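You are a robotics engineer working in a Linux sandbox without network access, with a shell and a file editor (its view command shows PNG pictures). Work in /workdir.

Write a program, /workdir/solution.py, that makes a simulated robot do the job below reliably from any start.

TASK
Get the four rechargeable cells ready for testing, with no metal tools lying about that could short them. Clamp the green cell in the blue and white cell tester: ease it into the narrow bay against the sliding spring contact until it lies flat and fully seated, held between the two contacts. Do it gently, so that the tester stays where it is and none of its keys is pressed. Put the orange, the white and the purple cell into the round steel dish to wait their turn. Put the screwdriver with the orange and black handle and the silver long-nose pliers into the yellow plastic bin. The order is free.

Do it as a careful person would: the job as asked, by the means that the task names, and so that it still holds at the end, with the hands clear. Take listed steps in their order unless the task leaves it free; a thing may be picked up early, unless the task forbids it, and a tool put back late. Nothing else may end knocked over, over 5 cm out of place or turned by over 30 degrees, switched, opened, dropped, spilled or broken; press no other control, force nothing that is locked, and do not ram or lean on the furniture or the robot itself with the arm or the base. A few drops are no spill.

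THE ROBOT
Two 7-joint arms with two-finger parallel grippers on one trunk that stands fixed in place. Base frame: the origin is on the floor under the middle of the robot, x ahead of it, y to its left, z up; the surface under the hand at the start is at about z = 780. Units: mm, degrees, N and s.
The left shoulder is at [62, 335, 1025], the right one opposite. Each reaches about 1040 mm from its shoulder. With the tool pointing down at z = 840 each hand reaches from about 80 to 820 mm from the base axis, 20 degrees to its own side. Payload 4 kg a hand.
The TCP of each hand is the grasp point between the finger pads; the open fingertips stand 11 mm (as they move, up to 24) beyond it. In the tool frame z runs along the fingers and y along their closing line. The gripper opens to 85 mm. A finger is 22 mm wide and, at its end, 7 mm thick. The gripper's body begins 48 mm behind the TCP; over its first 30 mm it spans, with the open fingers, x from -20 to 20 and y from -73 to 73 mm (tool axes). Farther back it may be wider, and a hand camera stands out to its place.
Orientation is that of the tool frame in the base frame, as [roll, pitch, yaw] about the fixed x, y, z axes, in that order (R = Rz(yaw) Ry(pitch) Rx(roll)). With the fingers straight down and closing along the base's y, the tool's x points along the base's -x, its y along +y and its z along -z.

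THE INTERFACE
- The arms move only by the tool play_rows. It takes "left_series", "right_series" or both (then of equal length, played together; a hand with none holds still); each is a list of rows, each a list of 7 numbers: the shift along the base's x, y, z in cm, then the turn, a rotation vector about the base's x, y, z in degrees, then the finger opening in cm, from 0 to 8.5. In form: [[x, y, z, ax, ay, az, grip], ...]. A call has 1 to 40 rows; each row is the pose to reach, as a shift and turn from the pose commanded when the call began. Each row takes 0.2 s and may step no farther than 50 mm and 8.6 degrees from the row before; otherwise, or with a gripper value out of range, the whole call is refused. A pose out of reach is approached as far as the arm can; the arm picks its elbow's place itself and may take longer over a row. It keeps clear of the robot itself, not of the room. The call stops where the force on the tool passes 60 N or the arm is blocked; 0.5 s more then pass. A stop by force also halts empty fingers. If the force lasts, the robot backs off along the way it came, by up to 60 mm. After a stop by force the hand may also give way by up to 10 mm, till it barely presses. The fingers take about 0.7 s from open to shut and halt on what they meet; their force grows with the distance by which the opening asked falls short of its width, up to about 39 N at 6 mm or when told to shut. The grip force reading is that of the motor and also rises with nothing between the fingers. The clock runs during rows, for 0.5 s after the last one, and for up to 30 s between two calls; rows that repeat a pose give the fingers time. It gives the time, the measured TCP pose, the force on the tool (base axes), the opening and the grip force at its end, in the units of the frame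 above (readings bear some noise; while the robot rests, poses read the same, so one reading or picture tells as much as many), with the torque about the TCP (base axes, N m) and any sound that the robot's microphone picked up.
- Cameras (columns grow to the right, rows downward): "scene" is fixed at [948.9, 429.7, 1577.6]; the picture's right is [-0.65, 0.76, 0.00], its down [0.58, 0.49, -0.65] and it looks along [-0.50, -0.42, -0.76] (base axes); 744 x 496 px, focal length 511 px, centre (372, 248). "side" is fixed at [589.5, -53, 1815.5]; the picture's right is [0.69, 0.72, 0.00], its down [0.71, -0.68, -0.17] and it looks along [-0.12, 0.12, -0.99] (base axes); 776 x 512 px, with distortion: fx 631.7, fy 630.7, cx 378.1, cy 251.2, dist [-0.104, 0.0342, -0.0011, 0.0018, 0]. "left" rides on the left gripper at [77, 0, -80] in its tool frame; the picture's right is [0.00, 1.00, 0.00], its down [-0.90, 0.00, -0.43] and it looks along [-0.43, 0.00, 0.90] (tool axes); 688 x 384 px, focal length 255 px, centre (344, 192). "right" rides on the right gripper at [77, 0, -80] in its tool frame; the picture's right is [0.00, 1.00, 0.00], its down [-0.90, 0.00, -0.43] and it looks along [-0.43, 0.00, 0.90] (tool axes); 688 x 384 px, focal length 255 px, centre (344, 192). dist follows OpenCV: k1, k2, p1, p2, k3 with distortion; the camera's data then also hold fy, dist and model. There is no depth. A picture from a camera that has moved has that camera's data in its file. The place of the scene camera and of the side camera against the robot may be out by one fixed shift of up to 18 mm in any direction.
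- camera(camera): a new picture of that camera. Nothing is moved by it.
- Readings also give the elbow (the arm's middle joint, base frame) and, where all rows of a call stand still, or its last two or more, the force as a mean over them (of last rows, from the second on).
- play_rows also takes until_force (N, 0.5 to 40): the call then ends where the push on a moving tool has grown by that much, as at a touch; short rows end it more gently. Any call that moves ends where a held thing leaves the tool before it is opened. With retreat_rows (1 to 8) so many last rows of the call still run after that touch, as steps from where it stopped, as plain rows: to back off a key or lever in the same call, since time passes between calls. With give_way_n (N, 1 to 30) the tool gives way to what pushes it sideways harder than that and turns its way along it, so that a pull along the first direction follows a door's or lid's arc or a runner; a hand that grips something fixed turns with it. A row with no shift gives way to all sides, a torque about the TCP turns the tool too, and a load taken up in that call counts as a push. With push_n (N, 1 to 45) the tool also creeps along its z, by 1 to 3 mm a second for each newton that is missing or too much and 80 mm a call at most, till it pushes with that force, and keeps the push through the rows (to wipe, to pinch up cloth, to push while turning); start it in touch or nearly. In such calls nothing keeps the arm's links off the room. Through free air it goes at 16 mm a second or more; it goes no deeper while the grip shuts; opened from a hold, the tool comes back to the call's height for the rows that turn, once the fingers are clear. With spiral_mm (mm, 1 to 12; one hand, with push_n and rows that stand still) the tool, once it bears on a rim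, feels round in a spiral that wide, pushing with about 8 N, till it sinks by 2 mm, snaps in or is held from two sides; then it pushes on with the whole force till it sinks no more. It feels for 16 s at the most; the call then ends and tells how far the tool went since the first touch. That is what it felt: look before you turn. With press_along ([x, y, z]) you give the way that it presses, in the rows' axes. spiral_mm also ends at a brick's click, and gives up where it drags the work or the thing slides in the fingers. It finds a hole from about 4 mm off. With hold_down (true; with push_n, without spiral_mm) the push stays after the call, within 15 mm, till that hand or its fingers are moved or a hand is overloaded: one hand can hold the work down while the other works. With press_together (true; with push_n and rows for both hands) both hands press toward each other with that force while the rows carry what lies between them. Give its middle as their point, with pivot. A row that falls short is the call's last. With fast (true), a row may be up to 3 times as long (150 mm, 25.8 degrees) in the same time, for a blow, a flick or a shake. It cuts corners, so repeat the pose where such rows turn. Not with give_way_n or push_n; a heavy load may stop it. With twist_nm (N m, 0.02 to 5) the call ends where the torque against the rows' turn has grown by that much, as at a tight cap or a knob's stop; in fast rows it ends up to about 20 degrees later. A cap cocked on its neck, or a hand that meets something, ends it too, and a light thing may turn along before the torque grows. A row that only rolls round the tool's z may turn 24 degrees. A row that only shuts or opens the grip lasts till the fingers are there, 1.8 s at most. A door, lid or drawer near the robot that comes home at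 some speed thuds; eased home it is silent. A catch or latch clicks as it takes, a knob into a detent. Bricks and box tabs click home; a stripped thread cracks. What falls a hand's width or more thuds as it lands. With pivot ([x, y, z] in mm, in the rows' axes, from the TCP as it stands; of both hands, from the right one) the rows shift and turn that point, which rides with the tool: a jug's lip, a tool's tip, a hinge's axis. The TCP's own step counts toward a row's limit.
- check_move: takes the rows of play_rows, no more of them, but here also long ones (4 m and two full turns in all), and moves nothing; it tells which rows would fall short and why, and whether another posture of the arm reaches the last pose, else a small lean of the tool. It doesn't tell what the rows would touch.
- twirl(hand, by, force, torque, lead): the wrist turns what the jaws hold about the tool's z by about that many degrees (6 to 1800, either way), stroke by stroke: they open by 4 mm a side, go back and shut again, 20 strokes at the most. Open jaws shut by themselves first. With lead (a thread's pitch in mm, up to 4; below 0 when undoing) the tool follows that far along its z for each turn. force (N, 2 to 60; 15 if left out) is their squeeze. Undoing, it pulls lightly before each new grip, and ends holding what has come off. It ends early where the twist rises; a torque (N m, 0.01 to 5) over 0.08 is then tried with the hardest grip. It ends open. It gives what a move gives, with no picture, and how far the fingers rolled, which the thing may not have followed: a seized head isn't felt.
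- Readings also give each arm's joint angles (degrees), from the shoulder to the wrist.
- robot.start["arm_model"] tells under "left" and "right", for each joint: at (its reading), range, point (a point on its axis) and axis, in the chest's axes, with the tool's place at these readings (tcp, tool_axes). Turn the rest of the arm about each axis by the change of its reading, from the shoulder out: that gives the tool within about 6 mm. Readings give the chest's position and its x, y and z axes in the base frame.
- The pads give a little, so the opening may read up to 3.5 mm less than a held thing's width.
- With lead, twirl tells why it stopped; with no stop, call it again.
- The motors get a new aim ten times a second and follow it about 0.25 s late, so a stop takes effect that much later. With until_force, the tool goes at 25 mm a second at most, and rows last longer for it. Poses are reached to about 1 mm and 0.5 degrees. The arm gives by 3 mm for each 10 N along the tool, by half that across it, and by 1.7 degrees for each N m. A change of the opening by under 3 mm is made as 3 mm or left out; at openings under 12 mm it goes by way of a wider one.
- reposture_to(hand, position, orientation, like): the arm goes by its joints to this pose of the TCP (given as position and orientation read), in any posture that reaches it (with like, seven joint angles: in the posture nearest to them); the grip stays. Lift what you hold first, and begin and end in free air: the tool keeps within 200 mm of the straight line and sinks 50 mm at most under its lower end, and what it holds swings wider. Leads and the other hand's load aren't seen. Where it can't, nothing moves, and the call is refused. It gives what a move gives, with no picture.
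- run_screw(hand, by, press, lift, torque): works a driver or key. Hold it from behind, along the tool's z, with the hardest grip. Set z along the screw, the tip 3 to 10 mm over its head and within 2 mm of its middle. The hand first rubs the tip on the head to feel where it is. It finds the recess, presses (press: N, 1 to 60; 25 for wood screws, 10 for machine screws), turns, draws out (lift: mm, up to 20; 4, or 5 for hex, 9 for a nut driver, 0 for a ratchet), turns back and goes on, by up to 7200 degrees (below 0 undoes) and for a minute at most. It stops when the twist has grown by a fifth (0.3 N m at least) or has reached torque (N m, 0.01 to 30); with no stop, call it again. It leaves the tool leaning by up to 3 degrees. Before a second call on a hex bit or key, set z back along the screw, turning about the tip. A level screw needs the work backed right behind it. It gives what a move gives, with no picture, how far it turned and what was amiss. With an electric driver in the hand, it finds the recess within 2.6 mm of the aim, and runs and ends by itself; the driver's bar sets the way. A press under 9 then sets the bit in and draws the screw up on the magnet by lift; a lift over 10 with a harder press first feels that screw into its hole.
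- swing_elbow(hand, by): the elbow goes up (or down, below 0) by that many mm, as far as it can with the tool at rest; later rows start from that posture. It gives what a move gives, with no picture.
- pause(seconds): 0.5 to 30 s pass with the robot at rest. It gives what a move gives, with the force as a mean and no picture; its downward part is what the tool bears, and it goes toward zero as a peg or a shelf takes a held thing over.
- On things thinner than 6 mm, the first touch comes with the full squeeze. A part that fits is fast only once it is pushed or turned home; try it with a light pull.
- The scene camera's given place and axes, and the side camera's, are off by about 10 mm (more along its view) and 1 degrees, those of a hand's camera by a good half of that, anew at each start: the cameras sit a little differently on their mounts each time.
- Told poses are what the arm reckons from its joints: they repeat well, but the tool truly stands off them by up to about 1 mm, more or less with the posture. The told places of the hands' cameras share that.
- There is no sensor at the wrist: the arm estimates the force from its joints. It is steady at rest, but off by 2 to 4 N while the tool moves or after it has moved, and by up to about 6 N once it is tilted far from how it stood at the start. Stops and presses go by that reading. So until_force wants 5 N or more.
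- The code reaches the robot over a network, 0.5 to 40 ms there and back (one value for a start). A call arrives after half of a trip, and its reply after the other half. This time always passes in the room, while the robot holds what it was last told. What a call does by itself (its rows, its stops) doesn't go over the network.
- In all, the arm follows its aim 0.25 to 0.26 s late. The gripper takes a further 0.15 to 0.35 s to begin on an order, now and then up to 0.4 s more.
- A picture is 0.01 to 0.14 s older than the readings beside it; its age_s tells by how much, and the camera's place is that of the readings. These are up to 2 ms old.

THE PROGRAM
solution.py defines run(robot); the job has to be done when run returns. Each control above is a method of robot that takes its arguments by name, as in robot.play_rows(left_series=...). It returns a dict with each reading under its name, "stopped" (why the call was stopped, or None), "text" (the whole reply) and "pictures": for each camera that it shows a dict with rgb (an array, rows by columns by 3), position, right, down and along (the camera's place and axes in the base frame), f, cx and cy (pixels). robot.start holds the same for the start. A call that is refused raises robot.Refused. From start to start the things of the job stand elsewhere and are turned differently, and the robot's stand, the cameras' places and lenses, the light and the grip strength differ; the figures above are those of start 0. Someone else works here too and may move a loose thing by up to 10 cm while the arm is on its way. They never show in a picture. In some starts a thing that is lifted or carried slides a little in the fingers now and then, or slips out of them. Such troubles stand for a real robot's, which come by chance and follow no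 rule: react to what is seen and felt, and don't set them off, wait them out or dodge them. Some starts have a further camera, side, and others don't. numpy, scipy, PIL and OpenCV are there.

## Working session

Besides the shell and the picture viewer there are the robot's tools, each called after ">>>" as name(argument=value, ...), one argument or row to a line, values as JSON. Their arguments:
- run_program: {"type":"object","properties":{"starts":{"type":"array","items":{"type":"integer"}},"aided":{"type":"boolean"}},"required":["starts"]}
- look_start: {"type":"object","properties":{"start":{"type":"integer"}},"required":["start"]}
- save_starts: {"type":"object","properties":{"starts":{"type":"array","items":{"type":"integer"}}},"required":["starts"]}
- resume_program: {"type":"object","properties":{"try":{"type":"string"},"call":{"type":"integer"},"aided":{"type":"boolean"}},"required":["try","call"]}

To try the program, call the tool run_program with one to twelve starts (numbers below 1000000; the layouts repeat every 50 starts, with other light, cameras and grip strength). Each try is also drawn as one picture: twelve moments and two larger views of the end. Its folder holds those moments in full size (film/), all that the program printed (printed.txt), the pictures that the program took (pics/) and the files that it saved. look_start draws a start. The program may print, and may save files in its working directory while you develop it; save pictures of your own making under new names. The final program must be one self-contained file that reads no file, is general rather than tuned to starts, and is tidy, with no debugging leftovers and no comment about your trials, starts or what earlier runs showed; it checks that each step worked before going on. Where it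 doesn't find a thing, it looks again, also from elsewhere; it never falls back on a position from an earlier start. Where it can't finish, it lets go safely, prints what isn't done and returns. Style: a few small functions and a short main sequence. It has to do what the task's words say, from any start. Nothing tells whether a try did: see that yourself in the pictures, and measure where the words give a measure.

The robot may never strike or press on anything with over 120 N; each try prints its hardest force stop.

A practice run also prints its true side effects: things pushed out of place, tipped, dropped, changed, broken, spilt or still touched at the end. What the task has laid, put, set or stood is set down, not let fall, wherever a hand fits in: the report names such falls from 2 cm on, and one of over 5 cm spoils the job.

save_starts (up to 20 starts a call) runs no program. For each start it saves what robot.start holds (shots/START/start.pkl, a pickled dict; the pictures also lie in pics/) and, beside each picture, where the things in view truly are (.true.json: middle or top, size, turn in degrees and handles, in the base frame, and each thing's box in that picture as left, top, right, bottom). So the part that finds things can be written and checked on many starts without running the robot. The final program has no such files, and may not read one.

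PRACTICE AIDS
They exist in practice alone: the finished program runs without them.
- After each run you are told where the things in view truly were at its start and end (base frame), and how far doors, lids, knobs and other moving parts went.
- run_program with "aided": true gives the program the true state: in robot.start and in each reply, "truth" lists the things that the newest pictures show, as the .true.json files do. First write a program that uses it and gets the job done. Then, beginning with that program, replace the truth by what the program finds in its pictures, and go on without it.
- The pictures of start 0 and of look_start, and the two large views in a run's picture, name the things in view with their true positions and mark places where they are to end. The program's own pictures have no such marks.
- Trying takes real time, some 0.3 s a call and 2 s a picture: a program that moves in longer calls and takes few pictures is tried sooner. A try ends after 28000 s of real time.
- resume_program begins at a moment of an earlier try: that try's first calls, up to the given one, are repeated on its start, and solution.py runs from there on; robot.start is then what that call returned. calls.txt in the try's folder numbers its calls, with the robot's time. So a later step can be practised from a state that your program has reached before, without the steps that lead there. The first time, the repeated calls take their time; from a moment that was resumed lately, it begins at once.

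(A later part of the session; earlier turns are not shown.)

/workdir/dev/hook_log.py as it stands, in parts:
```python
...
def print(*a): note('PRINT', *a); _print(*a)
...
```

```bash
cd /workdir; python3 - <<'E'
import cv2,numpy as np,glob,json
rows=[]
for r in ('069_start4519','069_start7534'):
    d=f'runs/{r}/'
    p=sorted(glob.glob(d+'pics/*_right.png'))[-2:]
    print(p)
    rows.append(np.hstack([cv2.resize(cv2.imread(x)[90:290,194:494],(690,460),interpolation=cv2.INTER_CUBIC) for x in p]))
cv2.imwrite('view/a.jpg',np.vstack(rows))
E
cat runs/069_start1501/printed.txt; ls runs/069_start1501/film; sed -n 40,52p runs/069_start1501/calls.txt
```

```text
['runs/069_start4519/pics/236_right.png', 'runs/069_start4519/pics/242_right.png']
['runs/069_start7534/pics/235_right.png', 'runs/069_start7534/pics/241_right.png']
pliers: the dish moved
00_0s.png
01_27s.png
02_67s.png
03_90s.png
04_116s.png
05_171s.png
06_215s.png
07_286s.png
08_345s.png
09_408s.png
10_513s.png
11_583s.png
40 118.7 s camera
41 141.3 s reposture_to
42 145.4 s reposture_to
43 147.3 s play_rows
44 147.3 s camera
45 153.6 s play_rows
46 153.6 s camera
47 158.8 s play_rows
48 159.9 s play_rows
49 161.8 s reposture_to
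50 163.5 s play_rows
51 163.5 s camera
52 169.8 s play_rows
```

View /workdir/view/a.jpg

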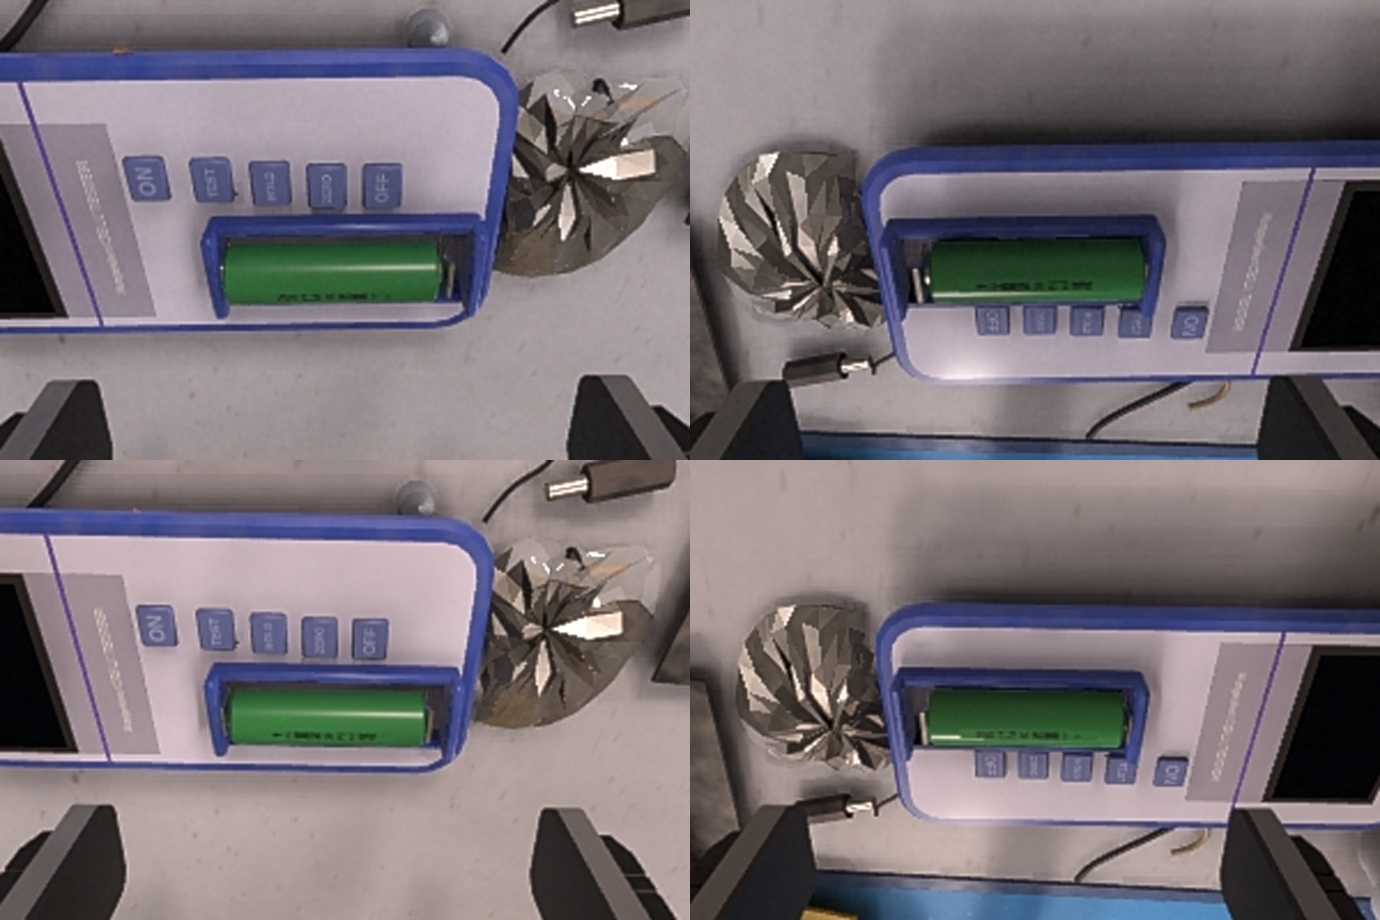

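View /workdir/runs/069_start1501/film.png

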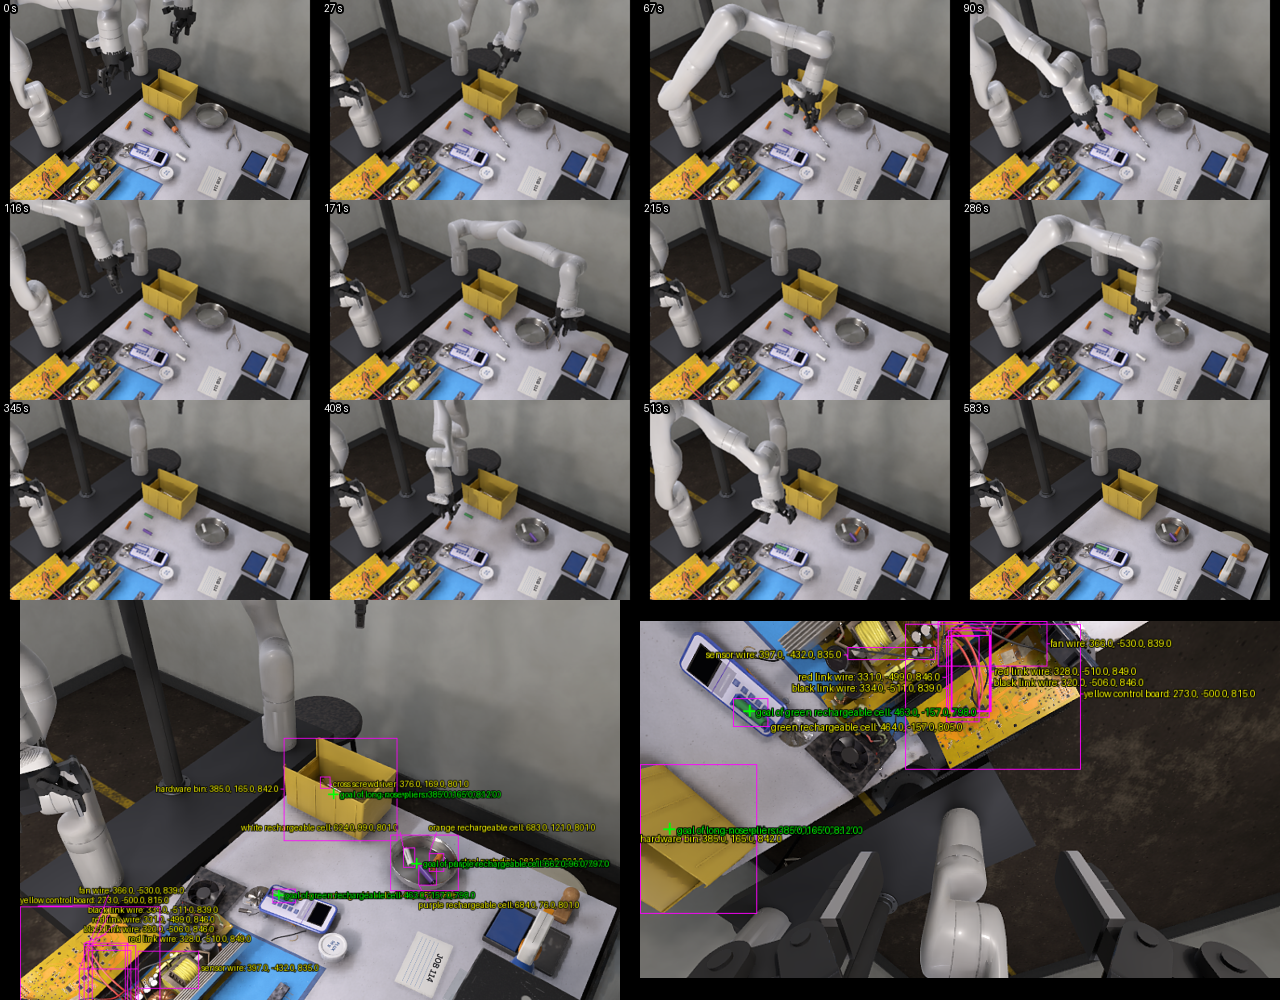

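>>> run_program(
  starts=[10002,20005,30009,40014,50018,60021,70027,80033,90037,100042,110046,120049],
)

```text
start 10002: the program ran to its end; ended at 601 s after 240 calls; force stops 0; side effects: none; picture: runs/070_start10002/film.png
truly, at the start (base frame, mm): green rechargeable cell middle [270.0, -26.0, 787.0], turned -86.0 degrees; cell tester bay top [414.0, -207.0, 798.0], turned -78.0 degrees; orange rechargeable cell middle [274.0, -137.0, 787.0], turned -173.0 degrees; steel parts dish middle [552.0, 91.0, 801.0], turned -169.0 degrees; white rechargeable cell middle [612.0, -138.0, 787.0], turned -119.0 degrees; purple rechargeable cell middle [391.0, -101.0, 787.0], turned 99.0 degrees; cross screwdriver middle [518.0, -33.0, 795.0], turned 3.0 degrees; hardware bin middle [335.0, 115.0, 842.0], turned -90.0 degrees; long-nose pliers middle [705.0, 70.0, 783.0], turned 16.0 degrees; tester off button middle [408.0, -229.0, 800.0], slid to -0.0 (shut 0.0, open 2.0); tester zero button middle [420.0, -226.0, 800.0], slid to -0.0 (shut 0.0, open 2.0); tester hold button middle [432.0, -225.0, 800.0], slid to -0.0 (shut 0.0, open 2.0); tester test button middle [445.0, -223.0, 800.0], slid to -0.0 (shut 0.0, open 2.0); tester on button middle [459.0, -221.0, 800.0], slid to -0.0 (shut 0.0, open 2.0); shielding bag with spare parts middle [356.0, -230.0, 786.0], turned -90.0 degrees; blue and white cell tester middle [455.0, -210.0, 795.0], turned -90.0 degrees
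truly, at the end (base frame, mm): green rechargeable cell middle [415.0, -207.0, 805.0], turned -78.0 degrees; cell tester bay top [415.0, -207.0, 798.0], turned -78.0 degrees; orange rechargeable cell middle [580.0, 78.0, 801.0], turned 179.0 degrees; steel parts dish middle [552.0, 91.0, 801.0], turned -169.0 degrees; white rechargeable cell middle [543.0, 117.0, 801.0], turned -120.0 degrees; purple rechargeable cell middle [548.0, 61.0, 801.0], turned 40.0 degrees; cross screwdriver middle [332.0, 142.0, 800.0], turned 24.0 degrees; hardware bin middle [335.0, 115.0, 842.0], turned -90.0 degrees; long-nose pliers middle [347.0, 133.0, 787.0], turned 87.0 degrees; red link wire middle [278.0, -560.0, 849.0]; red link wire middle [281.0, -549.0, 846.0]; black link wire middle [270.0, -556.0, 846.0]; sensor wire middle [347.0, -482.0, 835.0]; black link wire middle [284.0, -561.0, 839.0]; fan wire middle [316.0, -580.0, 839.0]; red meter wire middle [325.0, -586.0, 835.0]
truly, parts that move: tester off button slides from 0 (shut) to 2 (open) mm: -0 at the start, -0 to -0 on the way, -0 at the end; tester zero button slides from 0 (shut) to 2 (open) mm: -0 at the start, -0 to -0 on the way, -0 at the end; tester hold button slides from 0 (shut) to 2 (open) mm: -0 at the start, -0 to -0 on the way, -0 at the end; tester test button slides from 0 (shut) to 2 (open) mm: -0 at the start, -0 to -0 on the way, -0 at the end; tester on button slides from 0 (shut) to 2 (open) mm: -0 at the start, -0 to -0 on the way, -0 at the end; pliers handle turns from 0 (shut) to 28 (open) degrees: -0 at the start, -0 to 0.1 on the way, 0.1 at the end; tester spring contact slides from 0 (shut) to 4 (open) mm: -0 at the start, -0 to 1.2 on the way, 0.5 at the end; mains fan rotor turns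 from 0 (shut) to 360 (open) degrees: -0 at the start, -0 to -0 on the way, -0 at the end
white cell: lost sight of the white cell

start 20005: the program ran to its end; ended at 606 s after 236 calls; force stops 0; side effects: none; picture: runs/070_start20005/film.png
truly, at the start (base frame, mm): green rechargeable cell middle [292.0, -41.0, 787.0], turned 19.0 degrees; cell tester bay top [414.0, -207.0, 798.0], turned -78.0 degrees; orange rechargeable cell middle [288.0, -129.0, 787.0], turned 34.0 degrees; steel parts dish middle [570.0, 110.0, 801.0], turned -90.0 degrees; white rechargeable cell middle [580.0, -145.0, 787.0], turned -95.0 degrees; purple rechargeable cell middle [359.0, -103.0, 787.0], turned 140.0 degrees; cross screwdriver middle [541.0, -55.0, 795.0], turned 170.0 degrees; hardware bin middle [335.0, 115.0, 842.0], turned -90.0 degrees; long-nose pliers middle [705.0, 81.0, 783.0], turned -180.0 degrees; tester zero button middle [420.0, -226.0, 800.0], slid to -0.0 (shut 0.0, open 2.0); tester off button middle [408.0, -229.0, 800.0], slid to -0.0 (shut 0.0, open 2.0); tester hold button middle [432.0, -225.0, 800.0], slid to -0.0 (shut 0.0, open 2.0); tester test button middle [445.0, -223.0, 800.0], slid to -0.0 (shut 0.0, open 2.0); tester on button middle [459.0, -221.0, 800.0], slid to -0.0 (shut 0.0, open 2.0); blue and white cell tester middle [455.0, -210.0, 795.0], turned -90.0 degrees; inlet wire middle [314.0, -343.0, 817.0]
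truly, at the end (base frame, mm): green rechargeable cell middle [415.0, -207.0, 805.0], turned 102.0 degrees; cell tester bay top [414.0, -207.0, 798.0], turned -78.0 degrees; orange rechargeable cell middle [540.0, 113.0, 801.0], turned -120.0 degrees; steel parts dish middle [570.0, 110.0, 801.0], turned -90.0 degrees; white rechargeable cell middle [549.0, 85.0, 801.0], turned -79.0 degrees; purple rechargeable cell middle [593.0, 135.0, 801.0], turned 101.0 degrees; cross screwdriver middle [338.0, 131.0, 803.0], turned 20.0 degrees; hardware bin middle [335.0, 115.0, 842.0], turned -90.0 degrees; long-nose pliers middle [308.0, 133.0, 787.0], turned 88.0 degrees; red link wire middle [278.0, -560.0, 849.0]; red link wire middle [281.0, -549.0, 846.0]; black link wire middle [270.0, -556.0, 846.0]; sensor wire middle [347.0, -482.0, 835.0]; black link wire middle [284.0, -561.0, 839.0]; fan wire middle [316.0, -580.0, 839.0]; red meter wire middle [325.0, -586.0, 835.0]
truly, parts that move: tester zero button slides from 0 (shut) to 2 (open) mm: -0 at the start, -0 to -0 on the way, -0 at the end; tester off button slides from 0 (shut) to 2 (open) mm: -0 at the start, -0 to -0 on the way, -0 at the end; tester hold button slides from 0 (shut) to 2 (open) mm: -0 at the start, -0 to -0 on the way, -0 at the end; tester test button slides from 0 (shut) to 2 (open) mm: -0 at the start, -0 to -0 on the way, -0 at the end; tester on button slides from 0 (shut) to 2 (open) mm: -0 at the start, -0 to -0 on the way, -0 at the end; pliers handle turns from 0 (shut) to 28 (open) degrees: -0 at the start, -0 to -0 on the way, 0 at the end; alcohol spray trigger turns from 0 (shut) to 20 (open) degrees: -0 at the start, -0 to -0 on the way, -0 at the end; tester spring contact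 slides from 0 (shut) to 4 (open) mm: -0 at the start, -0 to 0.5 on the way, 0.5 at the end

start 30009: the program ran to its end; ended at 655 s after 263 calls; force stops 0; side effects: none; picture: runs/070_start30009/film.png
truly, at the start (base frame, mm): green rechargeable cell middle [280.0, -70.0, 787.0], turned 146.0 degrees; cell tester bay top [414.0, -207.0, 798.0], turned -78.0 degrees; orange rechargeable cell middle [244.0, -126.0, 787.0], turned 75.0 degrees; steel parts dish middle [554.0, 137.0, 801.0], turned 6.0 degrees; white rechargeable cell middle [578.0, -134.0, 787.0], turned -146.0 degrees; purple rechargeable cell middle [370.0, -101.0, 787.0], turned 91.0 degrees; cross screwdriver middle [497.0, -30.0, 795.0], turned -180.0 degrees; hardware bin middle [335.0, 115.0, 842.0], turned -90.0 degrees; long-nose pliers middle [776.0, 156.0, 783.0], turned 80.0 degrees; tester zero button middle [420.0, -226.0, 800.0], slid to -0.0 (shut 0.0, open 2.0); tester off button middle [408.0, -229.0, 800.0], slid to -0.0 (shut 0.0, open 2.0); tester hold button middle [432.0, -225.0, 800.0], slid to -0.0 (shut 0.0, open 2.0); tester test button middle [445.0, -223.0, 800.0], slid to -0.0 (shut 0.0, open 2.0); tester on button middle [459.0, -221.0, 800.0], slid to -0.0 (shut 0.0, open 2.0); blue and white cell tester middle [455.0, -209.0, 795.0], turned -90.0 degrees; shielding bag with spare parts middle [356.0, -229.0, 786.0], turned -90.0 degrees
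truly, at the end (base frame, mm): green rechargeable cell middle [414.0, -207.0, 805.0], turned 102.0 degrees; cell tester bay top [414.0, -208.0, 798.0], turned -78.0 degrees; orange rechargeable cell middle [563.0, 115.0, 801.0], turned 91.0 degrees; steel parts dish middle [554.0, 137.0, 801.0], turned 6.0 degrees; white rechargeable cell middle [526.0, 147.0, 801.0], turned 50.0 degrees; purple rechargeable cell middle [590.0, 136.0, 801.0], turned 50.0 degrees; cross screwdriver middle [333.0, 141.0, 800.0], turned 22.0 degrees; hardware bin middle [335.0, 115.0, 842.0], turned -90.0 degrees; long-nose pliers middle [348.0, 132.0, 787.0], turned 87.0 degrees; red link wire middle [278.0, -560.0, 849.0]; red link wire middle [281.0, -549.0, 846.0]; black link wire middle [270.0, -556.0, 846.0]; sensor wire middle [347.0, -482.0, 835.0]; black link wire middle [284.0, -561.0, 839.0]; fan wire middle [316.0, -580.0, 839.0]; red meter wire middle [325.0, -586.0, 835.0]
truly, parts that move: tester zero button slides from 0 (shut) to 2 (open) mm: -0 at the start, -0 to -0 on the way, -0 at the end; tester off button slides from 0 (shut) to 2 (open) mm: -0 at the start, -0 to -0 on the way, -0 at the end; tester hold button slides from 0 (shut) to 2 (open) mm: -0 at the start, -0 to -0 on the way, -0 at the end; tester test button slides from 0 (shut) to 2 (open) mm: -0 at the start, -0 to -0 on the way, -0 at the end; tester on button slides from 0 (shut) to 2 (open) mm: -0 at the start, -0 to -0 on the way, -0 at the end; pliers handle turns from 0 (shut) to 28 (open) degrees: -0 at the start, -0 to 0.1 on the way, 0.1 at the end; alcohol spray trigger turns from 0 (shut) to 20 (open) degrees: -0 at the start, -0 to -0 on the way, -0 at the end; tester spring contact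 slides from 0 (shut) to 4 (open) mm: -0 at the start, -0 to 0.6 on the way, 0.5 at the end
pliers: it has slipped from the fingers
pliers: the pliers moved

start 40014: the program ran to its end; ended at 594 s after 232 calls; force stops 0; side effects: none; picture: runs/070_start40014/film.png
truly, at the start (base frame, mm): green rechargeable cell middle [322.0, -75.0, 787.0], turned -123.0 degrees; cell tester bay top [464.0, -207.0, 798.0], turned -78.0 degrees; orange rechargeable cell middle [292.0, -132.0, 787.0], turned 142.0 degrees; steel parts dish middle [620.0, 110.0, 801.0], turned -90.0 degrees; white rechargeable cell middle [631.0, -135.0, 787.0], turned 8.0 degrees; purple rechargeable cell middle [420.0, -110.0, 787.0], turned -90.0 degrees; cross screwdriver middle [606.0, -41.0, 795.0], turned 22.0 degrees; hardware bin middle [385.0, 115.0, 842.0], turned -90.0 degrees; long-nose pliers middle [792.0, 80.0, 783.0], turned 175.0 degrees; tester spring contact middle [440.0, -212.0, 804.0], slid to -0.0 (shut 0.0, open 4.0); tester off button middle [458.0, -229.0, 800.0], slid to -0.0 (shut 0.0, open 2.0); tester zero button middle [470.0, -226.0, 800.0], slid to -0.0 (shut 0.0, open 2.0); tester hold button middle [482.0, -225.0, 800.0], slid to -0.0 (shut 0.0, open 2.0); tester test button middle [495.0, -223.0, 800.0], slid to -0.0 (shut 0.0, open 2.0); tester on button middle [509.0, -221.0, 800.0], slid to -0.0 (shut 0.0, open 2.0); shielding bag with spare parts middle [406.0, -229.0, 786.0], turned -90.0 degrees
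truly, at the end (base frame, mm): green rechargeable cell middle [466.0, -207.0, 805.0], turned -78.0 degrees; cell tester bay top [465.0, -207.0, 798.0], turned -78.0 degrees; orange rechargeable cell middle [585.0, 111.0, 801.0], turned -36.0 degrees; steel parts dish middle [620.0, 110.0, 801.0], turned -90.0 degrees; white rechargeable cell middle [608.0, 78.0, 801.0], turned -56.0 degrees; purple rechargeable cell middle [635.0, 135.0, 801.0], turned -56.0 degrees; cross screwdriver middle [386.0, 121.0, 804.0], turned 26.0 degrees; hardware bin middle [385.0, 115.0, 842.0], turned -90.0 degrees; long-nose pliers middle [361.0, 160.0, 787.0], turned 83.0 degrees; black link wire middle [320.0, -556.0, 846.0]; red link wire middle [328.0, -560.0, 849.0]; red link wire middle [331.0, -549.0, 846.0]; black link wire middle [334.0, -561.0, 839.0]; yellow control board middle [273.0, -550.0, 815.0], turned -90.0 degrees; sensor wire middle [397.0, -482.0, 835.0]; fan wire middle [366.0, -580.0, 839.0]
truly, parts that move: tester spring contact slides from 0 (shut) to 4 (open) mm: -0 at the start, -0 to 1.2 on the way, 0.5 at the end; tester off button slides from 0 (shut) to 2 (open) mm: -0 at the start, -0 to -0 on the way, -0 at the end; tester zero button slides from 0 (shut) to 2 (open) mm: -0 at the start, -0 to -0 on the way, -0 at the end; tester hold button slides from 0 (shut) to 2 (open) mm: -0 at the start, -0 to -0 on the way, -0 at the end; tester test button slides from 0 (shut) to 2 (open) mm: -0 at the start, -0 to -0 on the way, -0 at the end; tester on button slides from 0 (shut) to 2 (open) mm: -0 at the start, -0 to -0 on the way, -0 at the end; pliers handle turns from 0 (shut) to 28 (open) degrees: -0 at the start, -0 to 25.2 on the way, 23.7 at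 the end; mains fan rotor turns from 0 (shut) to 360 (open) degrees: -0 at the start, -0 to -0 on the way, -0 at the end
pliers: the pliers moved
pliers: the pliers moved

start 50018: the program ran to its end; ended at 574 s after 224 calls; force stops 0; side effects: none; picture: runs/070_start50018/film.png
truly, at the start (base frame, mm): green rechargeable cell middle [267.0, -27.0, 787.0], turned 80.0 degrees; cell tester bay top [414.0, -207.0, 798.0], turned -78.0 degrees; orange rechargeable cell middle [287.0, -112.0, 787.0], turned -150.0 degrees; steel parts dish middle [545.0, 124.0, 801.0], turned 47.0 degrees; white rechargeable cell middle [600.0, -150.0, 787.0], turned -90.0 degrees; purple rechargeable cell middle [353.0, -94.0, 787.0], turned 7.0 degrees; cross screwdriver middle [541.0, -77.0, 795.0], turned -20.0 degrees; hardware bin middle [300.0, 115.0, 842.0], turned -95.0 degrees; long-nose pliers middle [792.0, 155.0, 783.0], turned 69.0 degrees; tester off button middle [408.0, -229.0, 800.0], slid to -0.0 (shut 0.0, open 2.0); tester zero button middle [420.0, -226.0, 800.0], slid to -0.0 (shut 0.0, open 2.0); tester hold button middle [432.0, -225.0, 800.0], slid to -0.0 (shut 0.0, open 2.0); tester test button middle [445.0, -223.0, 800.0], slid to -0.0 (shut 0.0, open 2.0); shielding bag with spare parts middle [356.0, -230.0, 786.0], turned -90.0 degrees; tester on button middle [459.0, -221.0, 800.0], slid to -0.0 (shut 0.0, open 2.0); inlet wire middle [314.0, -343.0, 817.0]
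truly, at the end (base frame, mm): green rechargeable cell middle [415.0, -206.0, 805.0], turned -78.0 degrees; cell tester bay top [414.0, -207.0, 798.0], turned -78.0 degrees; orange rechargeable cell middle [549.0, 151.0, 801.0], turned -130.0 degrees; steel parts dish middle [545.0, 124.0, 801.0], turned 47.0 degrees; white rechargeable cell middle [506.0, 132.0, 801.0], turned 29.0 degrees; purple rechargeable cell middle [569.0, 103.0, 801.0], turned -150.0 degrees; cross screwdriver middle [293.0, 88.0, 800.0], turned -30.0 degrees; hardware bin middle [300.0, 115.0, 842.0], turned -95.0 degrees; long-nose pliers middle [317.0, 120.0, 787.0], turned 61.0 degrees; red link wire middle [278.0, -560.0, 849.0]; red link wire middle [281.0, -549.0, 846.0]; black link wire middle [270.0, -556.0, 846.0]; sensor wire middle [347.0, -482.0, 835.0]; black link wire middle [284.0, -561.0, 839.0]; fan wire middle [316.0, -580.0, 839.0]; red meter wire middle [325.0, -586.0, 835.0]
truly, parts that move: tester off button slides from 0 (shut) to 2 (open) mm: -0 at the start, -0 to -0 on the way, -0 at the end; tester zero button slides from 0 (shut) to 2 (open) mm: -0 at the start, -0 to -0 on the way, -0 at the end; tester hold button slides from 0 (shut) to 2 (open) mm: -0 at the start, -0 to -0 on the way, -0 at the end; tester test button slides from 0 (shut) to 2 (open) mm: -0 at the start, -0 to -0 on the way, -0 at the end; tester on button slides from 0 (shut) to 2 (open) mm: -0 at the start, -0 to -0 on the way, -0 at the end; pliers handle turns from 0 (shut) to 28 (open) degrees: -0 at the start, -0 to -0 on the way, -0 at the end; tester spring contact slides from 0 (shut) to 4 (open) mm: -0 at the start, -0 to 0.5 on the way, 0.5 at the end; mains fan rotor turns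 from 0 (shut) to 360 (open) degrees: -0 at the start, -0 to -0 on the way, -0 at the end

start 60021: the program ran to its end; ended at 584 s after 223 calls; force stops 0; side effects: none; picture: runs/070_start60021/film.png
truly, at the start (base frame, mm): green rechargeable cell middle [380.0, 60.0, 787.0], turned -90.0 degrees; cell tester bay top [514.0, -107.0, 798.0], turned -78.0 degrees; orange rechargeable cell middle [343.0, -12.0, 787.0], turned -27.0 degrees; steel parts dish middle [651.0, 213.0, 801.0], turned 99.0 degrees; white rechargeable cell middle [700.0, -50.0, 787.0], turned -90.0 degrees; purple rechargeable cell middle [470.0, -10.0, 787.0], turned -90.0 degrees; cross screwdriver middle [630.0, 60.0, 795.0], turned -10.0 degrees; hardware bin middle [411.0, 189.0, 842.0], turned 92.0 degrees; long-nose pliers middle [810.0, 140.0, 783.0], turned 0.0 degrees; mains fan rotor middle [373.0, -203.0, 800.0], turned to -0.0 degrees (shut 0.0, open 360.0); inlet wire middle [414.0, -243.0, 817.0]; earth wire middle [425.0, -233.0, 806.0]; brown live wire middle [412.0, -246.0, 806.0]; shielding bag with spare parts middle [456.0, -130.0, 786.0], turned -90.0 degrees; black mains panel middle [367.0, -207.0, 799.0], turned -90.0 degrees; black barrel plug middle [462.0, -175.0, 785.0], turned -92.0 degrees
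truly, at the end (base frame, mm): green rechargeable cell middle [516.0, -107.0, 805.0], turned -79.0 degrees; cell tester bay top [515.0, -106.0, 798.0], turned -79.0 degrees; orange rechargeable cell middle [635.0, 235.0, 801.0], turned 170.0 degrees; steel parts dish middle [651.0, 213.0, 801.0], turned 99.0 degrees; white rechargeable cell middle [656.0, 190.0, 801.0], turned -131.0 degrees; purple rechargeable cell middle [681.0, 232.0, 801.0], turned -10.0 degrees; cross screwdriver middle [412.0, 210.0, 807.0], turned 162.0 degrees; hardware bin middle [411.0, 189.0, 842.0], turned 92.0 degrees; long-nose pliers middle [431.0, 213.0, 787.0], turned 89.0 degrees; black link wire middle [370.0, -456.0, 846.0]; red link wire middle [378.0, -460.0, 849.0]; red link wire middle [381.0, -449.0, 846.0]; yellow control board middle [323.0, -450.0, 815.0], turned -90.0 degrees; black link wire middle [384.0, -461.0, 839.0]; fan wire middle [416.0, -480.0, 839.0]; output fan rotor middle [342.0, -586.0, 830.0], turned to -0.0 degrees (shut 0.0, open 360.0)
truly, parts that move: mains fan rotor turns from 0 (shut) to 360 (open) degrees: -0 at the start, -0 to -0 on the way, -0 at the end; output fan rotor turns from 0 (shut) to 360 (open) degrees: -0 at the start, -0 to -0 on the way, -0 at the end; pliers handle turns from 0 (shut) to 28 (open) degrees: -0 at the start, -0 to -0 on the way, 0 at the end; tester on button slides from 0 (shut) to 2 (open) mm: -0 at the start, -0 to -0 on the way, -0 at the end; tester test button slides from 0 (shut) to 2 (open) mm: -0 at the start, -0 to -0 on the way, -0 at the end; tester hold button slides from 0 (shut) to 2 (open) mm: -0 at the start, -0 to -0 on the way, -0 at the end; tester zero button slides from 0 (shut) to 2 (open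) mm: -0 at the start, -0 to -0 on the way, -0 at the end; tester off button slides from 0 (shut) to 2 (open) mm: -0 at the start, -0 to -0 on the way, -0 at the end

start 70027: the program ran to its end; ended at 634 s after 243 calls; force stops 0; side effects: none; picture: runs/070_start70027/film.png
truly, at the start (base frame, mm): green rechargeable cell middle [293.0, -68.0, 787.0], turned -179.0 degrees; cell tester bay top [414.0, -207.0, 798.0], turned -78.0 degrees; orange rechargeable cell middle [315.0, -144.0, 787.0], turned -99.0 degrees; steel parts dish middle [570.0, 110.0, 801.0], turned -90.0 degrees; white rechargeable cell middle [575.0, -139.0, 787.0], turned -174.0 degrees; purple rechargeable cell middle [397.0, -117.0, 787.0], turned 152.0 degrees; cross screwdriver middle [554.0, -25.0, 795.0], turned -172.0 degrees; hardware bin middle [335.0, 115.0, 842.0], turned -90.0 degrees; long-nose pliers middle [714.0, 2.0, 783.0], turned -12.0 degrees; tester zero button middle [420.0, -226.0, 800.0], slid to -0.0 (shut 0.0, open 2.0); tester off button middle [408.0, -229.0, 800.0], slid to -0.0 (shut 0.0, open 2.0); tester hold button middle [432.0, -225.0, 800.0], slid to -0.0 (shut 0.0, open 2.0); tester test button middle [445.0, -223.0, 800.0], slid to -0.0 (shut 0.0, open 2.0); tester on button middle [459.0, -221.0, 800.0], slid to -0.0 (shut 0.0, open 2.0); blue and white cell tester middle [455.0, -209.0, 795.0], turned -90.0 degrees; shielding bag with spare parts middle [356.0, -229.0, 786.0], turned -90.0 degrees
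truly, at the end (base frame, mm): green rechargeable cell middle [414.0, -207.0, 805.0], turned 102.0 degrees; cell tester bay top [414.0, -208.0, 798.0], turned -78.0 degrees; orange rechargeable cell middle [531.0, 110.0, 801.0], turned -144.0 degrees; steel parts dish middle [570.0, 110.0, 801.0], turned -90.0 degrees; white rechargeable cell middle [599.0, 102.0, 801.0], turned -83.0 degrees; purple rechargeable cell middle [570.0, 139.0, 801.0], turned -144.0 degrees; cross screwdriver middle [337.0, 136.0, 803.0], turned 20.0 degrees; hardware bin middle [335.0, 115.0, 842.0], turned -90.0 degrees; long-nose pliers middle [294.0, 131.0, 787.0], turned 109.0 degrees; red link wire middle [278.0, -560.0, 849.0]; red link wire middle [281.0, -549.0, 846.0]; black link wire middle [270.0, -556.0, 846.0]; sensor wire middle [347.0, -482.0, 835.0]; black link wire middle [284.0, -561.0, 839.0]; fan wire middle [316.0, -580.0, 839.0]; red meter wire middle [325.0, -586.0, 835.0]
truly, parts that move: tester zero button slides from 0 (shut) to 2 (open) mm: -0 at the start, -0 to -0 on the way, -0 at the end; tester off button slides from 0 (shut) to 2 (open) mm: -0 at the start, -0 to -0 on the way, -0 at the end; tester hold button slides from 0 (shut) to 2 (open) mm: -0 at the start, -0 to -0 on the way, -0 at the end; tester test button slides from 0 (shut) to 2 (open) mm: -0 at the start, -0 to -0 on the way, -0 at the end; tester on button slides from 0 (shut) to 2 (open) mm: -0 at the start, -0 to -0 on the way, -0 at the end; pliers handle turns from 0 (shut) to 28 (open) degrees: -0 at the start, -0 to -0 on the way, 0 at the end; alcohol spray trigger turns from 0 (shut) to 20 (open) degrees: -0 at the start, -0 to -0 on the way, -0 at the end; tester spring contact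 slides from 0 (shut) to 4 (open) mm: -0 at the start, -0 to 0.5 on the way, 0.5 at the end
pliers: it has slipped from the fingers
pliers: the pliers moved

start 80033: the program ran to its end; ended at 572 s after 223 calls; force stops 0; side effects: none; picture: runs/070_start80033/film.png
truly, at the start (base frame, mm): green rechargeable cell middle [325.0, 19.0, 787.0], turned -79.0 degrees; cell tester bay top [464.0, -107.0, 798.0], turned -78.0 degrees; orange rechargeable cell middle [308.0, -50.0, 787.0], turned -70.0 degrees; steel parts dish middle [623.0, 176.0, 801.0], turned -11.0 degrees; white rechargeable cell middle [638.0, -32.0, 787.0], turned 152.0 degrees; purple rechargeable cell middle [480.0, -14.0, 787.0], turned -91.0 degrees; cross screwdriver middle [563.0, 46.0, 795.0], turned 178.0 degrees; hardware bin middle [364.0, 165.0, 842.0], turned 95.0 degrees; long-nose pliers middle [786.0, 81.0, 783.0], turned 179.0 degrees; inlet wire middle [364.0, -243.0, 817.0]; earth wire middle [375.0, -233.0, 806.0]; tester off button middle [458.0, -129.0, 800.0], slid to -0.0 (shut 0.0, open 2.0); tester zero button middle [470.0, -126.0, 800.0], slid to -0.0 (shut 0.0, open 2.0); brown live wire middle [362.0, -246.0, 806.0]; tester hold button middle [482.0, -125.0, 800.0], slid to -0.0 (shut 0.0, open 2.0); tester test button middle [495.0, -123.0, 800.0], slid to -0.0 (shut 0.0, open 2.0)
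truly, at the end (base frame, mm): green rechargeable cell middle [465.0, -106.0, 805.0], turned -78.0 degrees; cell tester bay top [464.0, -107.0, 798.0], turned -78.0 degrees; orange rechargeable cell middle [654.0, 188.0, 801.0], turned -26.0 degrees; steel parts dish middle [623.0, 176.0, 801.0], turned -11.0 degrees; white rechargeable cell middle [619.0, 140.0, 801.0], turned 35.0 degrees; purple rechargeable cell middle [594.0, 201.0, 801.0], turned 15.0 degrees; cross screwdriver middle [363.0, 144.0, 799.0], turned -155.0 degrees; hardware bin middle [364.0, 165.0, 842.0], turned 95.0 degrees; long-nose pliers middle [389.0, 186.0, 787.0], turned -87.0 degrees; red link wire middle [328.0, -460.0, 849.0]; black link wire middle [320.0, -456.0, 846.0]; red link wire middle [331.0, -449.0, 846.0]; black link wire middle [334.0, -461.0, 839.0]; fan wire middle [366.0, -480.0, 839.0]; yellow control board middle [273.0, -450.0, 815.0], turned -90.0 degrees; red meter wire middle [375.0, -486.0, 835.0]
truly, parts that move: tester off button slides from 0 (shut) to 2 (open) mm: -0 at the start, -0 to -0 on the way, -0 at the end; tester zero button slides from 0 (shut) to 2 (open) mm: -0 at the start, -0 to -0 on the way, -0 at the end; tester hold button slides from 0 (shut) to 2 (open) mm: -0 at the start, -0 to -0 on the way, -0 at the end; tester test button slides from 0 (shut) to 2 (open) mm: -0 at the start, -0 to -0 on the way, -0 at the end; alcohol spray trigger turns from 0 (shut) to 20 (open) degrees: -0 at the start, -0 to -0 on the way, -0 at the end; pliers handle turns from 0 (shut) to 28 (open) degrees: -0 at the start, -0 to 0.9 on the way, 0.9 at the end; mains fan rotor turns from 0 (shut) to 360 (open) degrees: -0 at the start, -0 to -0 on the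 way, -0 at the end; tester on button slides from 0 (shut) to 2 (open) mm: -0 at the start, -0 to -0 on the way, -0 at the end

start 90037: the program ran to its end; ended at 636 s after 251 calls; force stops 0; side effects: none; picture: runs/070_start90037/film.png
truly, at the start (base frame, mm): green rechargeable cell middle [330.0, 10.0, 787.0], turned -90.0 degrees; cell tester bay top [464.0, -157.0, 798.0], turned -78.0 degrees; orange rechargeable cell middle [297.0, -76.0, 787.0], turned 180.0 degrees; steel parts dish middle [620.0, 160.0, 801.0], turned -90.0 degrees; white rechargeable cell middle [629.0, -91.0, 787.0], turned 132.0 degrees; purple rechargeable cell middle [476.0, -50.0, 787.0], turned 81.0 degrees; cross screwdriver middle [533.0, 13.0, 795.0], turned 170.0 degrees; hardware bin middle [385.0, 165.0, 842.0], turned -90.0 degrees; long-nose pliers middle [779.0, 62.0, 783.0], turned 7.0 degrees; tester spring contact middle [440.0, -162.0, 804.0], slid to -0.0 (shut 0.0, open 4.0); tester off button middle [458.0, -179.0, 800.0], slid to -0.0 (shut 0.0, open 2.0); tester zero button middle [470.0, -176.0, 800.0], slid to -0.0 (shut 0.0, open 2.0); inlet wire middle [364.0, -293.0, 817.0]; tester hold button middle [482.0, -175.0, 800.0], slid to -0.0 (shut 0.0, open 2.0); tester test button middle [495.0, -173.0, 800.0], slid to -0.0 (shut 0.0, open 2.0); earth wire middle [375.0, -283.0, 806.0]
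truly, at the end (base frame, mm): green rechargeable cell middle [467.0, -157.0, 805.0], turned -78.0 degrees; cell tester bay top [466.0, -157.0, 798.0], turned -78.0 degrees; orange rechargeable cell middle [594.0, 178.0, 801.0], turned -124.0 degrees; steel parts dish middle [620.0, 160.0, 801.0], turned -90.0 degrees; white rechargeable cell middle [609.0, 137.0, 801.0], turned 56.0 degrees; purple rechargeable cell middle [650.0, 159.0, 801.0], turned 116.0 degrees; cross screwdriver middle [378.0, 121.0, 796.0], turned -16.0 degrees; hardware bin middle [385.0, 165.0, 842.0], turned -90.0 degrees; long-nose pliers middle [401.0, 183.0, 787.0], turned 86.0 degrees; red link wire middle [328.0, -510.0, 849.0]; black link wire middle [320.0, -506.0, 846.0]; red link wire middle [331.0, -499.0, 846.0]; black link wire middle [334.0, -511.0, 839.0]; yellow control board middle [273.0, -500.0, 815.0], turned -90.0 degrees; fan wire middle [366.0, -530.0, 839.0]; sensor wire middle [397.0, -432.0, 835.0]
truly, parts that move: tester spring contact slides from 0 (shut) to 4 (open) mm: -0 at the start, -0 to 1.2 on the way, 0.5 at the end; tester off button slides from 0 (shut) to 2 (open) mm: -0 at the start, -0 to -0 on the way, -0 at the end; tester zero button slides from 0 (shut) to 2 (open) mm: -0 at the start, -0 to -0 on the way, -0 at the end; tester hold button slides from 0 (shut) to 2 (open) mm: -0 at the start, -0 to -0 on the way, -0 at the end; tester test button slides from 0 (shut) to 2 (open) mm: -0 at the start, -0 to -0 on the way, -0 at the end; pliers handle turns from 0 (shut) to 28 (open) degrees: -0 at the start, -0 to 2.6 on the way, 0.8 at the end; mains fan rotor turns from 0 (shut) to 360 (open) degrees: -0 at the start, -0 to -0 on the way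, -0 at the end; tester on button slides from 0 (shut) to 2 (open) mm: -0 at the start, -0 to -0 on the way, -0 at the end
pliers: the pliers moved
pliers: the pliers moved

start 100042: the program ran to its end; ended at 559 s after 224 calls; force stops 0; side effects: none; picture: runs/070_start100042/film.png
truly, at the start (base frame, mm): green rechargeable cell middle [334.0, -3.0, 787.0], turned -64.0 degrees; cell tester bay top [464.0, -157.0, 798.0], turned -78.0 degrees; orange rechargeable cell middle [310.0, -80.0, 787.0], turned -90.0 degrees; steel parts dish middle [573.0, 190.0, 801.0], turned 174.0 degrees; white rechargeable cell middle [650.0, -100.0, 787.0], turned -90.0 degrees; purple rechargeable cell middle [446.0, -69.0, 787.0], turned 63.0 degrees; cross screwdriver middle [515.0, 30.0, 795.0], turned 11.0 degrees; hardware bin middle [343.0, 178.0, 842.0], turned -82.0 degrees; long-nose pliers middle [760.0, 90.0, 783.0], turned 0.0 degrees; inlet wire middle [364.0, -293.0, 817.0]; earth wire middle [375.0, -283.0, 806.0]; tester off button middle [458.0, -179.0, 800.0], slid to -0.0 (shut 0.0, open 2.0); tester zero button middle [470.0, -176.0, 800.0], slid to -0.0 (shut 0.0, open 2.0); brown live wire middle [362.0, -296.0, 806.0]; tester hold button middle [482.0, -175.0, 800.0], slid to -0.0 (shut 0.0, open 2.0); mains fan rotor middle [323.0, -253.0, 800.0], turned to -0.0 degrees (shut 0.0, open 360.0)
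truly, at the end (base frame, mm): green rechargeable cell middle [464.0, -156.0, 805.0], turned -78.0 degrees; cell tester bay top [464.0, -157.0, 798.0], turned -78.0 degrees; orange rechargeable cell middle [601.0, 212.0, 801.0], turned -178.0 degrees; steel parts dish middle [573.0, 190.0, 801.0], turned 174.0 degrees; white rechargeable cell middle [547.0, 173.0, 801.0], turned -39.0 degrees; purple rechargeable cell middle [586.0, 165.0, 801.0], turned -138.0 degrees; cross screwdriver middle [336.0, 203.0, 800.0], turned 30.0 degrees; hardware bin middle [343.0, 178.0, 842.0], turned -82.0 degrees; long-nose pliers middle [354.0, 197.0, 787.0], turned 96.0 degrees; red link wire middle [328.0, -510.0, 849.0]; black link wire middle [320.0, -506.0, 846.0]; red link wire middle [331.0, -499.0, 846.0]; black link wire middle [334.0, -511.0, 839.0]; yellow control board middle [273.0, -500.0, 815.0], turned -90.0 degrees; fan wire middle [366.0, -530.0, 839.0]; sensor wire middle [397.0, -432.0, 835.0]
truly, parts that move: tester off button slides from 0 (shut) to 2 (open) mm: -0 at the start, -0 to -0 on the way, -0 at the end; tester zero button slides from 0 (shut) to 2 (open) mm: -0 at the start, -0 to -0 on the way, -0 at the end; tester hold button slides from 0 (shut) to 2 (open) mm: -0 at the start, -0 to -0 on the way, -0 at the end; mains fan rotor turns from 0 (shut) to 360 (open) degrees: -0 at the start, -0 to -0 on the way, -0 at the end; pliers handle turns from 0 (shut) to 28 (open) degrees: -0 at the start, -0 to 3.1 on the way, 3.1 at the end; tester on button slides from 0 (shut) to 2 (open) mm: -0 at the start, -0 to -0 on the way, -0 at the end; tester test button slides from 0 (shut) to 2 (open) mm: -0 at the start, -0 to -0 on the way, -0 at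 the end; tester spring contact slides from 0 (shut) to 4 (open) mm: -0 at the start, -0 to 0.5 on the way, 0.5 at the end

start 110046: the program ran to its end; ended at 570 s after 226 calls; force stops 0; side effects: none; picture: runs/070_start110046/film.png
truly, at the start (base frame, mm): green rechargeable cell middle [287.0, -23.0, 787.0], turned 86.0 degrees; cell tester bay top [414.0, -157.0, 798.0], turned -78.0 degrees; orange rechargeable cell middle [250.0, -102.0, 787.0], turned -121.0 degrees; steel parts dish middle [570.0, 160.0, 801.0], turned -90.0 degrees; white rechargeable cell middle [600.0, -100.0, 787.0], turned -90.0 degrees; purple rechargeable cell middle [415.0, -62.0, 787.0], turned -4.0 degrees; cross screwdriver middle [464.0, 19.0, 795.0], turned 178.0 degrees; hardware bin middle [335.0, 165.0, 842.0], turned -90.0 degrees; long-nose pliers middle [715.0, 65.0, 783.0], turned -167.0 degrees; tester off button middle [408.0, -179.0, 800.0], slid to -0.0 (shut 0.0, open 2.0); tester zero button middle [420.0, -176.0, 800.0], slid to -0.0 (shut 0.0, open 2.0); inlet wire middle [314.0, -293.0, 817.0]; tester hold button middle [432.0, -175.0, 800.0], slid to -0.0 (shut 0.0, open 2.0); tester test button middle [445.0, -173.0, 800.0], slid to -0.0 (shut 0.0, open 2.0); earth wire middle [325.0, -283.0, 806.0]; tester on button middle [459.0, -171.0, 800.0], slid to -0.0 (shut 0.0, open 2.0)
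truly, at the end (base frame, mm): green rechargeable cell middle [416.0, -157.0, 805.0], turned 102.0 degrees; cell tester bay top [415.0, -157.0, 798.0], turned -78.0 degrees; orange rechargeable cell middle [590.0, 180.0, 801.0], turned -64.0 degrees; steel parts dish middle [570.0, 160.0, 801.0], turned -90.0 degrees; white rechargeable cell middle [568.0, 125.0, 801.0], turned -44.0 degrees; purple rechargeable cell middle [572.0, 199.0, 801.0], turned -45.0 degrees; cross screwdriver middle [335.0, 137.0, 803.0], turned -23.0 degrees; hardware bin middle [335.0, 165.0, 842.0], turned -90.0 degrees; long-nose pliers middle [316.0, 146.0, 787.0], turned -81.0 degrees; red link wire middle [278.0, -510.0, 849.0]; black link wire middle [270.0, -506.0, 846.0]; red link wire middle [281.0, -499.0, 846.0]; black link wire middle [284.0, -511.0, 839.0]; fan wire middle [316.0, -530.0, 839.0]; sensor wire middle [347.0, -432.0, 835.0]; red meter wire middle [325.0, -536.0, 835.0]
truly, parts that move: tester off button slides from 0 (shut) to 2 (open) mm: -0 at the start, -0 to -0 on the way, -0 at the end; tester zero button slides from 0 (shut) to 2 (open) mm: -0 at the start, -0 to -0 on the way, -0 at the end; tester hold button slides from 0 (shut) to 2 (open) mm: -0 at the start, -0 to -0 on the way, -0 at the end; tester test button slides from 0 (shut) to 2 (open) mm: -0 at the start, -0 to -0 on the way, -0 at the end; tester on button slides from 0 (shut) to 2 (open) mm: -0 at the start, -0 to -0 on the way, -0 at the end; pliers handle turns from 0 (shut) to 28 (open) degrees: -0 at the start, -0 to -0 on the way, 0 at the end; alcohol spray trigger turns from 0 (shut) to 20 (open) degrees: -0 at the start, -0 to -0 on the way, -0 at the end; tester spring contact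 slides from 0 (shut) to 4 (open) mm: -0 at the start, -0 to 0.5 on the way, 0.5 at the end

start 120049: the program ran to its end; ended at 595 s after 236 calls; force stops 0; side effects: none; picture: runs/070_start120049/film.png
truly, at the start (base frame, mm): green rechargeable cell middle [339.0, -31.0, 787.0], turned -42.0 degrees; cell tester bay top [464.0, -207.0, 798.0], turned -78.0 degrees; orange rechargeable cell middle [369.0, -145.0, 787.0], turned -26.0 degrees; steel parts dish middle [627.0, 143.0, 801.0], turned -178.0 degrees; white rechargeable cell middle [650.0, -150.0, 787.0], turned -90.0 degrees; purple rechargeable cell middle [459.0, -117.0, 787.0], turned 97.0 degrees; cross screwdriver middle [521.0, -49.0, 795.0], turned 174.0 degrees; hardware bin middle [385.0, 115.0, 842.0], turned -90.0 degrees; long-nose pliers middle [747.0, -44.0, 783.0], turned -78.0 degrees; inlet wire middle [364.0, -343.0, 817.0]; earth wire middle [375.0, -333.0, 806.0]; brown live wire middle [362.0, -346.0, 806.0]; mains fan rotor middle [323.0, -303.0, 800.0], turned to -0.0 degrees (shut 0.0, open 360.0); tester off button middle [458.0, -229.0, 800.0], slid to -0.0 (shut 0.0, open 2.0); tester zero button middle [470.0, -226.0, 800.0], slid to -0.0 (shut 0.0, open 2.0); tester hold button middle [482.0, -225.0, 800.0], slid to -0.0 (shut 0.0, open 2.0)
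truly, at the end (base frame, mm): green rechargeable cell middle [465.0, -206.0, 805.0], turned -78.0 degrees; cell tester bay top [465.0, -207.0, 798.0], turned -78.0 degrees; orange rechargeable cell middle [639.0, 172.0, 801.0], turned 133.0 degrees; steel parts dish middle [627.0, 143.0, 801.0], turned -178.0 degrees; white rechargeable cell middle [594.0, 148.0, 801.0], turned -47.0 degrees; purple rechargeable cell middle [638.0, 113.0, 801.0], turned 173.0 degrees; cross screwdriver middle [374.0, 65.0, 794.0], turned -13.0 degrees; hardware bin middle [385.0, 115.0, 842.0], turned -90.0 degrees; long-nose pliers middle [361.0, 107.0, 787.0], turned -131.0 degrees; black link wire middle [320.0, -556.0, 846.0]; red link wire middle [328.0, -560.0, 849.0]; red link wire middle [331.0, -549.0, 846.0]; black link wire middle [334.0, -561.0, 839.0]; yellow control board middle [273.0, -550.0, 815.0], turned -90.0 degrees; sensor wire middle [397.0, -482.0, 835.0]; fan wire middle [366.0, -580.0, 839.0]
truly, parts that move: mains fan rotor turns from 0 (shut) to 360 (open) degrees: -0 at the start, -0 to -0 on the way, -0 at the end; tester off button slides from 0 (shut) to 2 (open) mm: -0 at the start, -0 to -0 on the way, -0 at the end; tester zero button slides from 0 (shut) to 2 (open) mm: -0 at the start, -0 to -0 on the way, -0 at the end; tester hold button slides from 0 (shut) to 2 (open) mm: -0 at the start, -0 to -0 on the way, -0 at the end; pliers handle turns from 0 (shut) to 28 (open) degrees: -0 at the start, -0 to -0 on the way, -0 at the end; tester on button slides from 0 (shut) to 2 (open) mm: -0 at the start, -0 to -0 on the way, -0 at the end; tester test button slides from 0 (shut) to 2 (open) mm: -0 at the start, -0 to -0 on the way, -0 at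 the end; tester spring contact slides from 0 (shut) to 4 (open) mm: -0 at the start, -0 to 0.5 on the way, 0.5 at the end
```

```bash
cd /workdir; python3 - <<'E'
import cv2,numpy as np,glob
a=[cv2.resize(cv2.imread(sorted(glob.glob(f'runs/{r}/pics/*_left.png'))[-3]),(690,385)) for r in ('070_start120049','070_start90037')]
b=[cv2.resize(cv2.imread(sorted(glob.glob(f'runs/{r}/pics/*_right.png'))[-2])[110:277,194:494],(690,385),interpolation=cv2.INTER_CUBIC) for r in ('070_start60021','070_start80033')]
cv2.imwrite('view/a.jpg',np.vstack([np.hstack(a),np.hstack(b)]))
E
cmp solution.py runs/070_start120049/solution.py && cmp solution.py runs/068_start403/solution.py && echo same; grep -nE "truth|pickle|debug|open\(|start[0-9 ]" solution.py; grep -H . runs/06[89]_*/printed.txt runs/070_*/printed.txt
```

```text
same
222:    edges = [edge(ring(73.5, start, start + 90), 42, 'rim') for start in range(0, 360, 90)]
472:            start = carry(pose, [(0, 0, shape.axis)])[0]
473:            sight = beads([(start, (start + eye) / 2, 2)])
runs/068_start444/printed.txt:screwdriver: the fingers did not take it
runs/068_start444/printed.txt:screwdriver: the screwdriver moved
runs/069_start1501/printed.txt:pliers: the dish moved
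runs/069_start2510/printed.txt:pliers: it has slid in the fingers
runs/070_start10002/printed.txt:white cell: lost sight of the white cell
runs/070_start30009/printed.txt:pliers: it has slipped from the fingers
runs/070_start30009/printed.txt:pliers: the pliers moved
runs/070_start40014/printed.txt:pliers: the pliers moved
runs/070_start40014/printed.txt:pliers: the pliers moved
runs/070_start70027/printed.txt:pliers: it has slipped from the fingers
runs/070_start70027/printed.txt:pliers: the pliers moved
runs/070_start90037/printed.txt:pliers: the pliers moved
runs/070_start90037/printed.txt:pliers: the pliers moved
```

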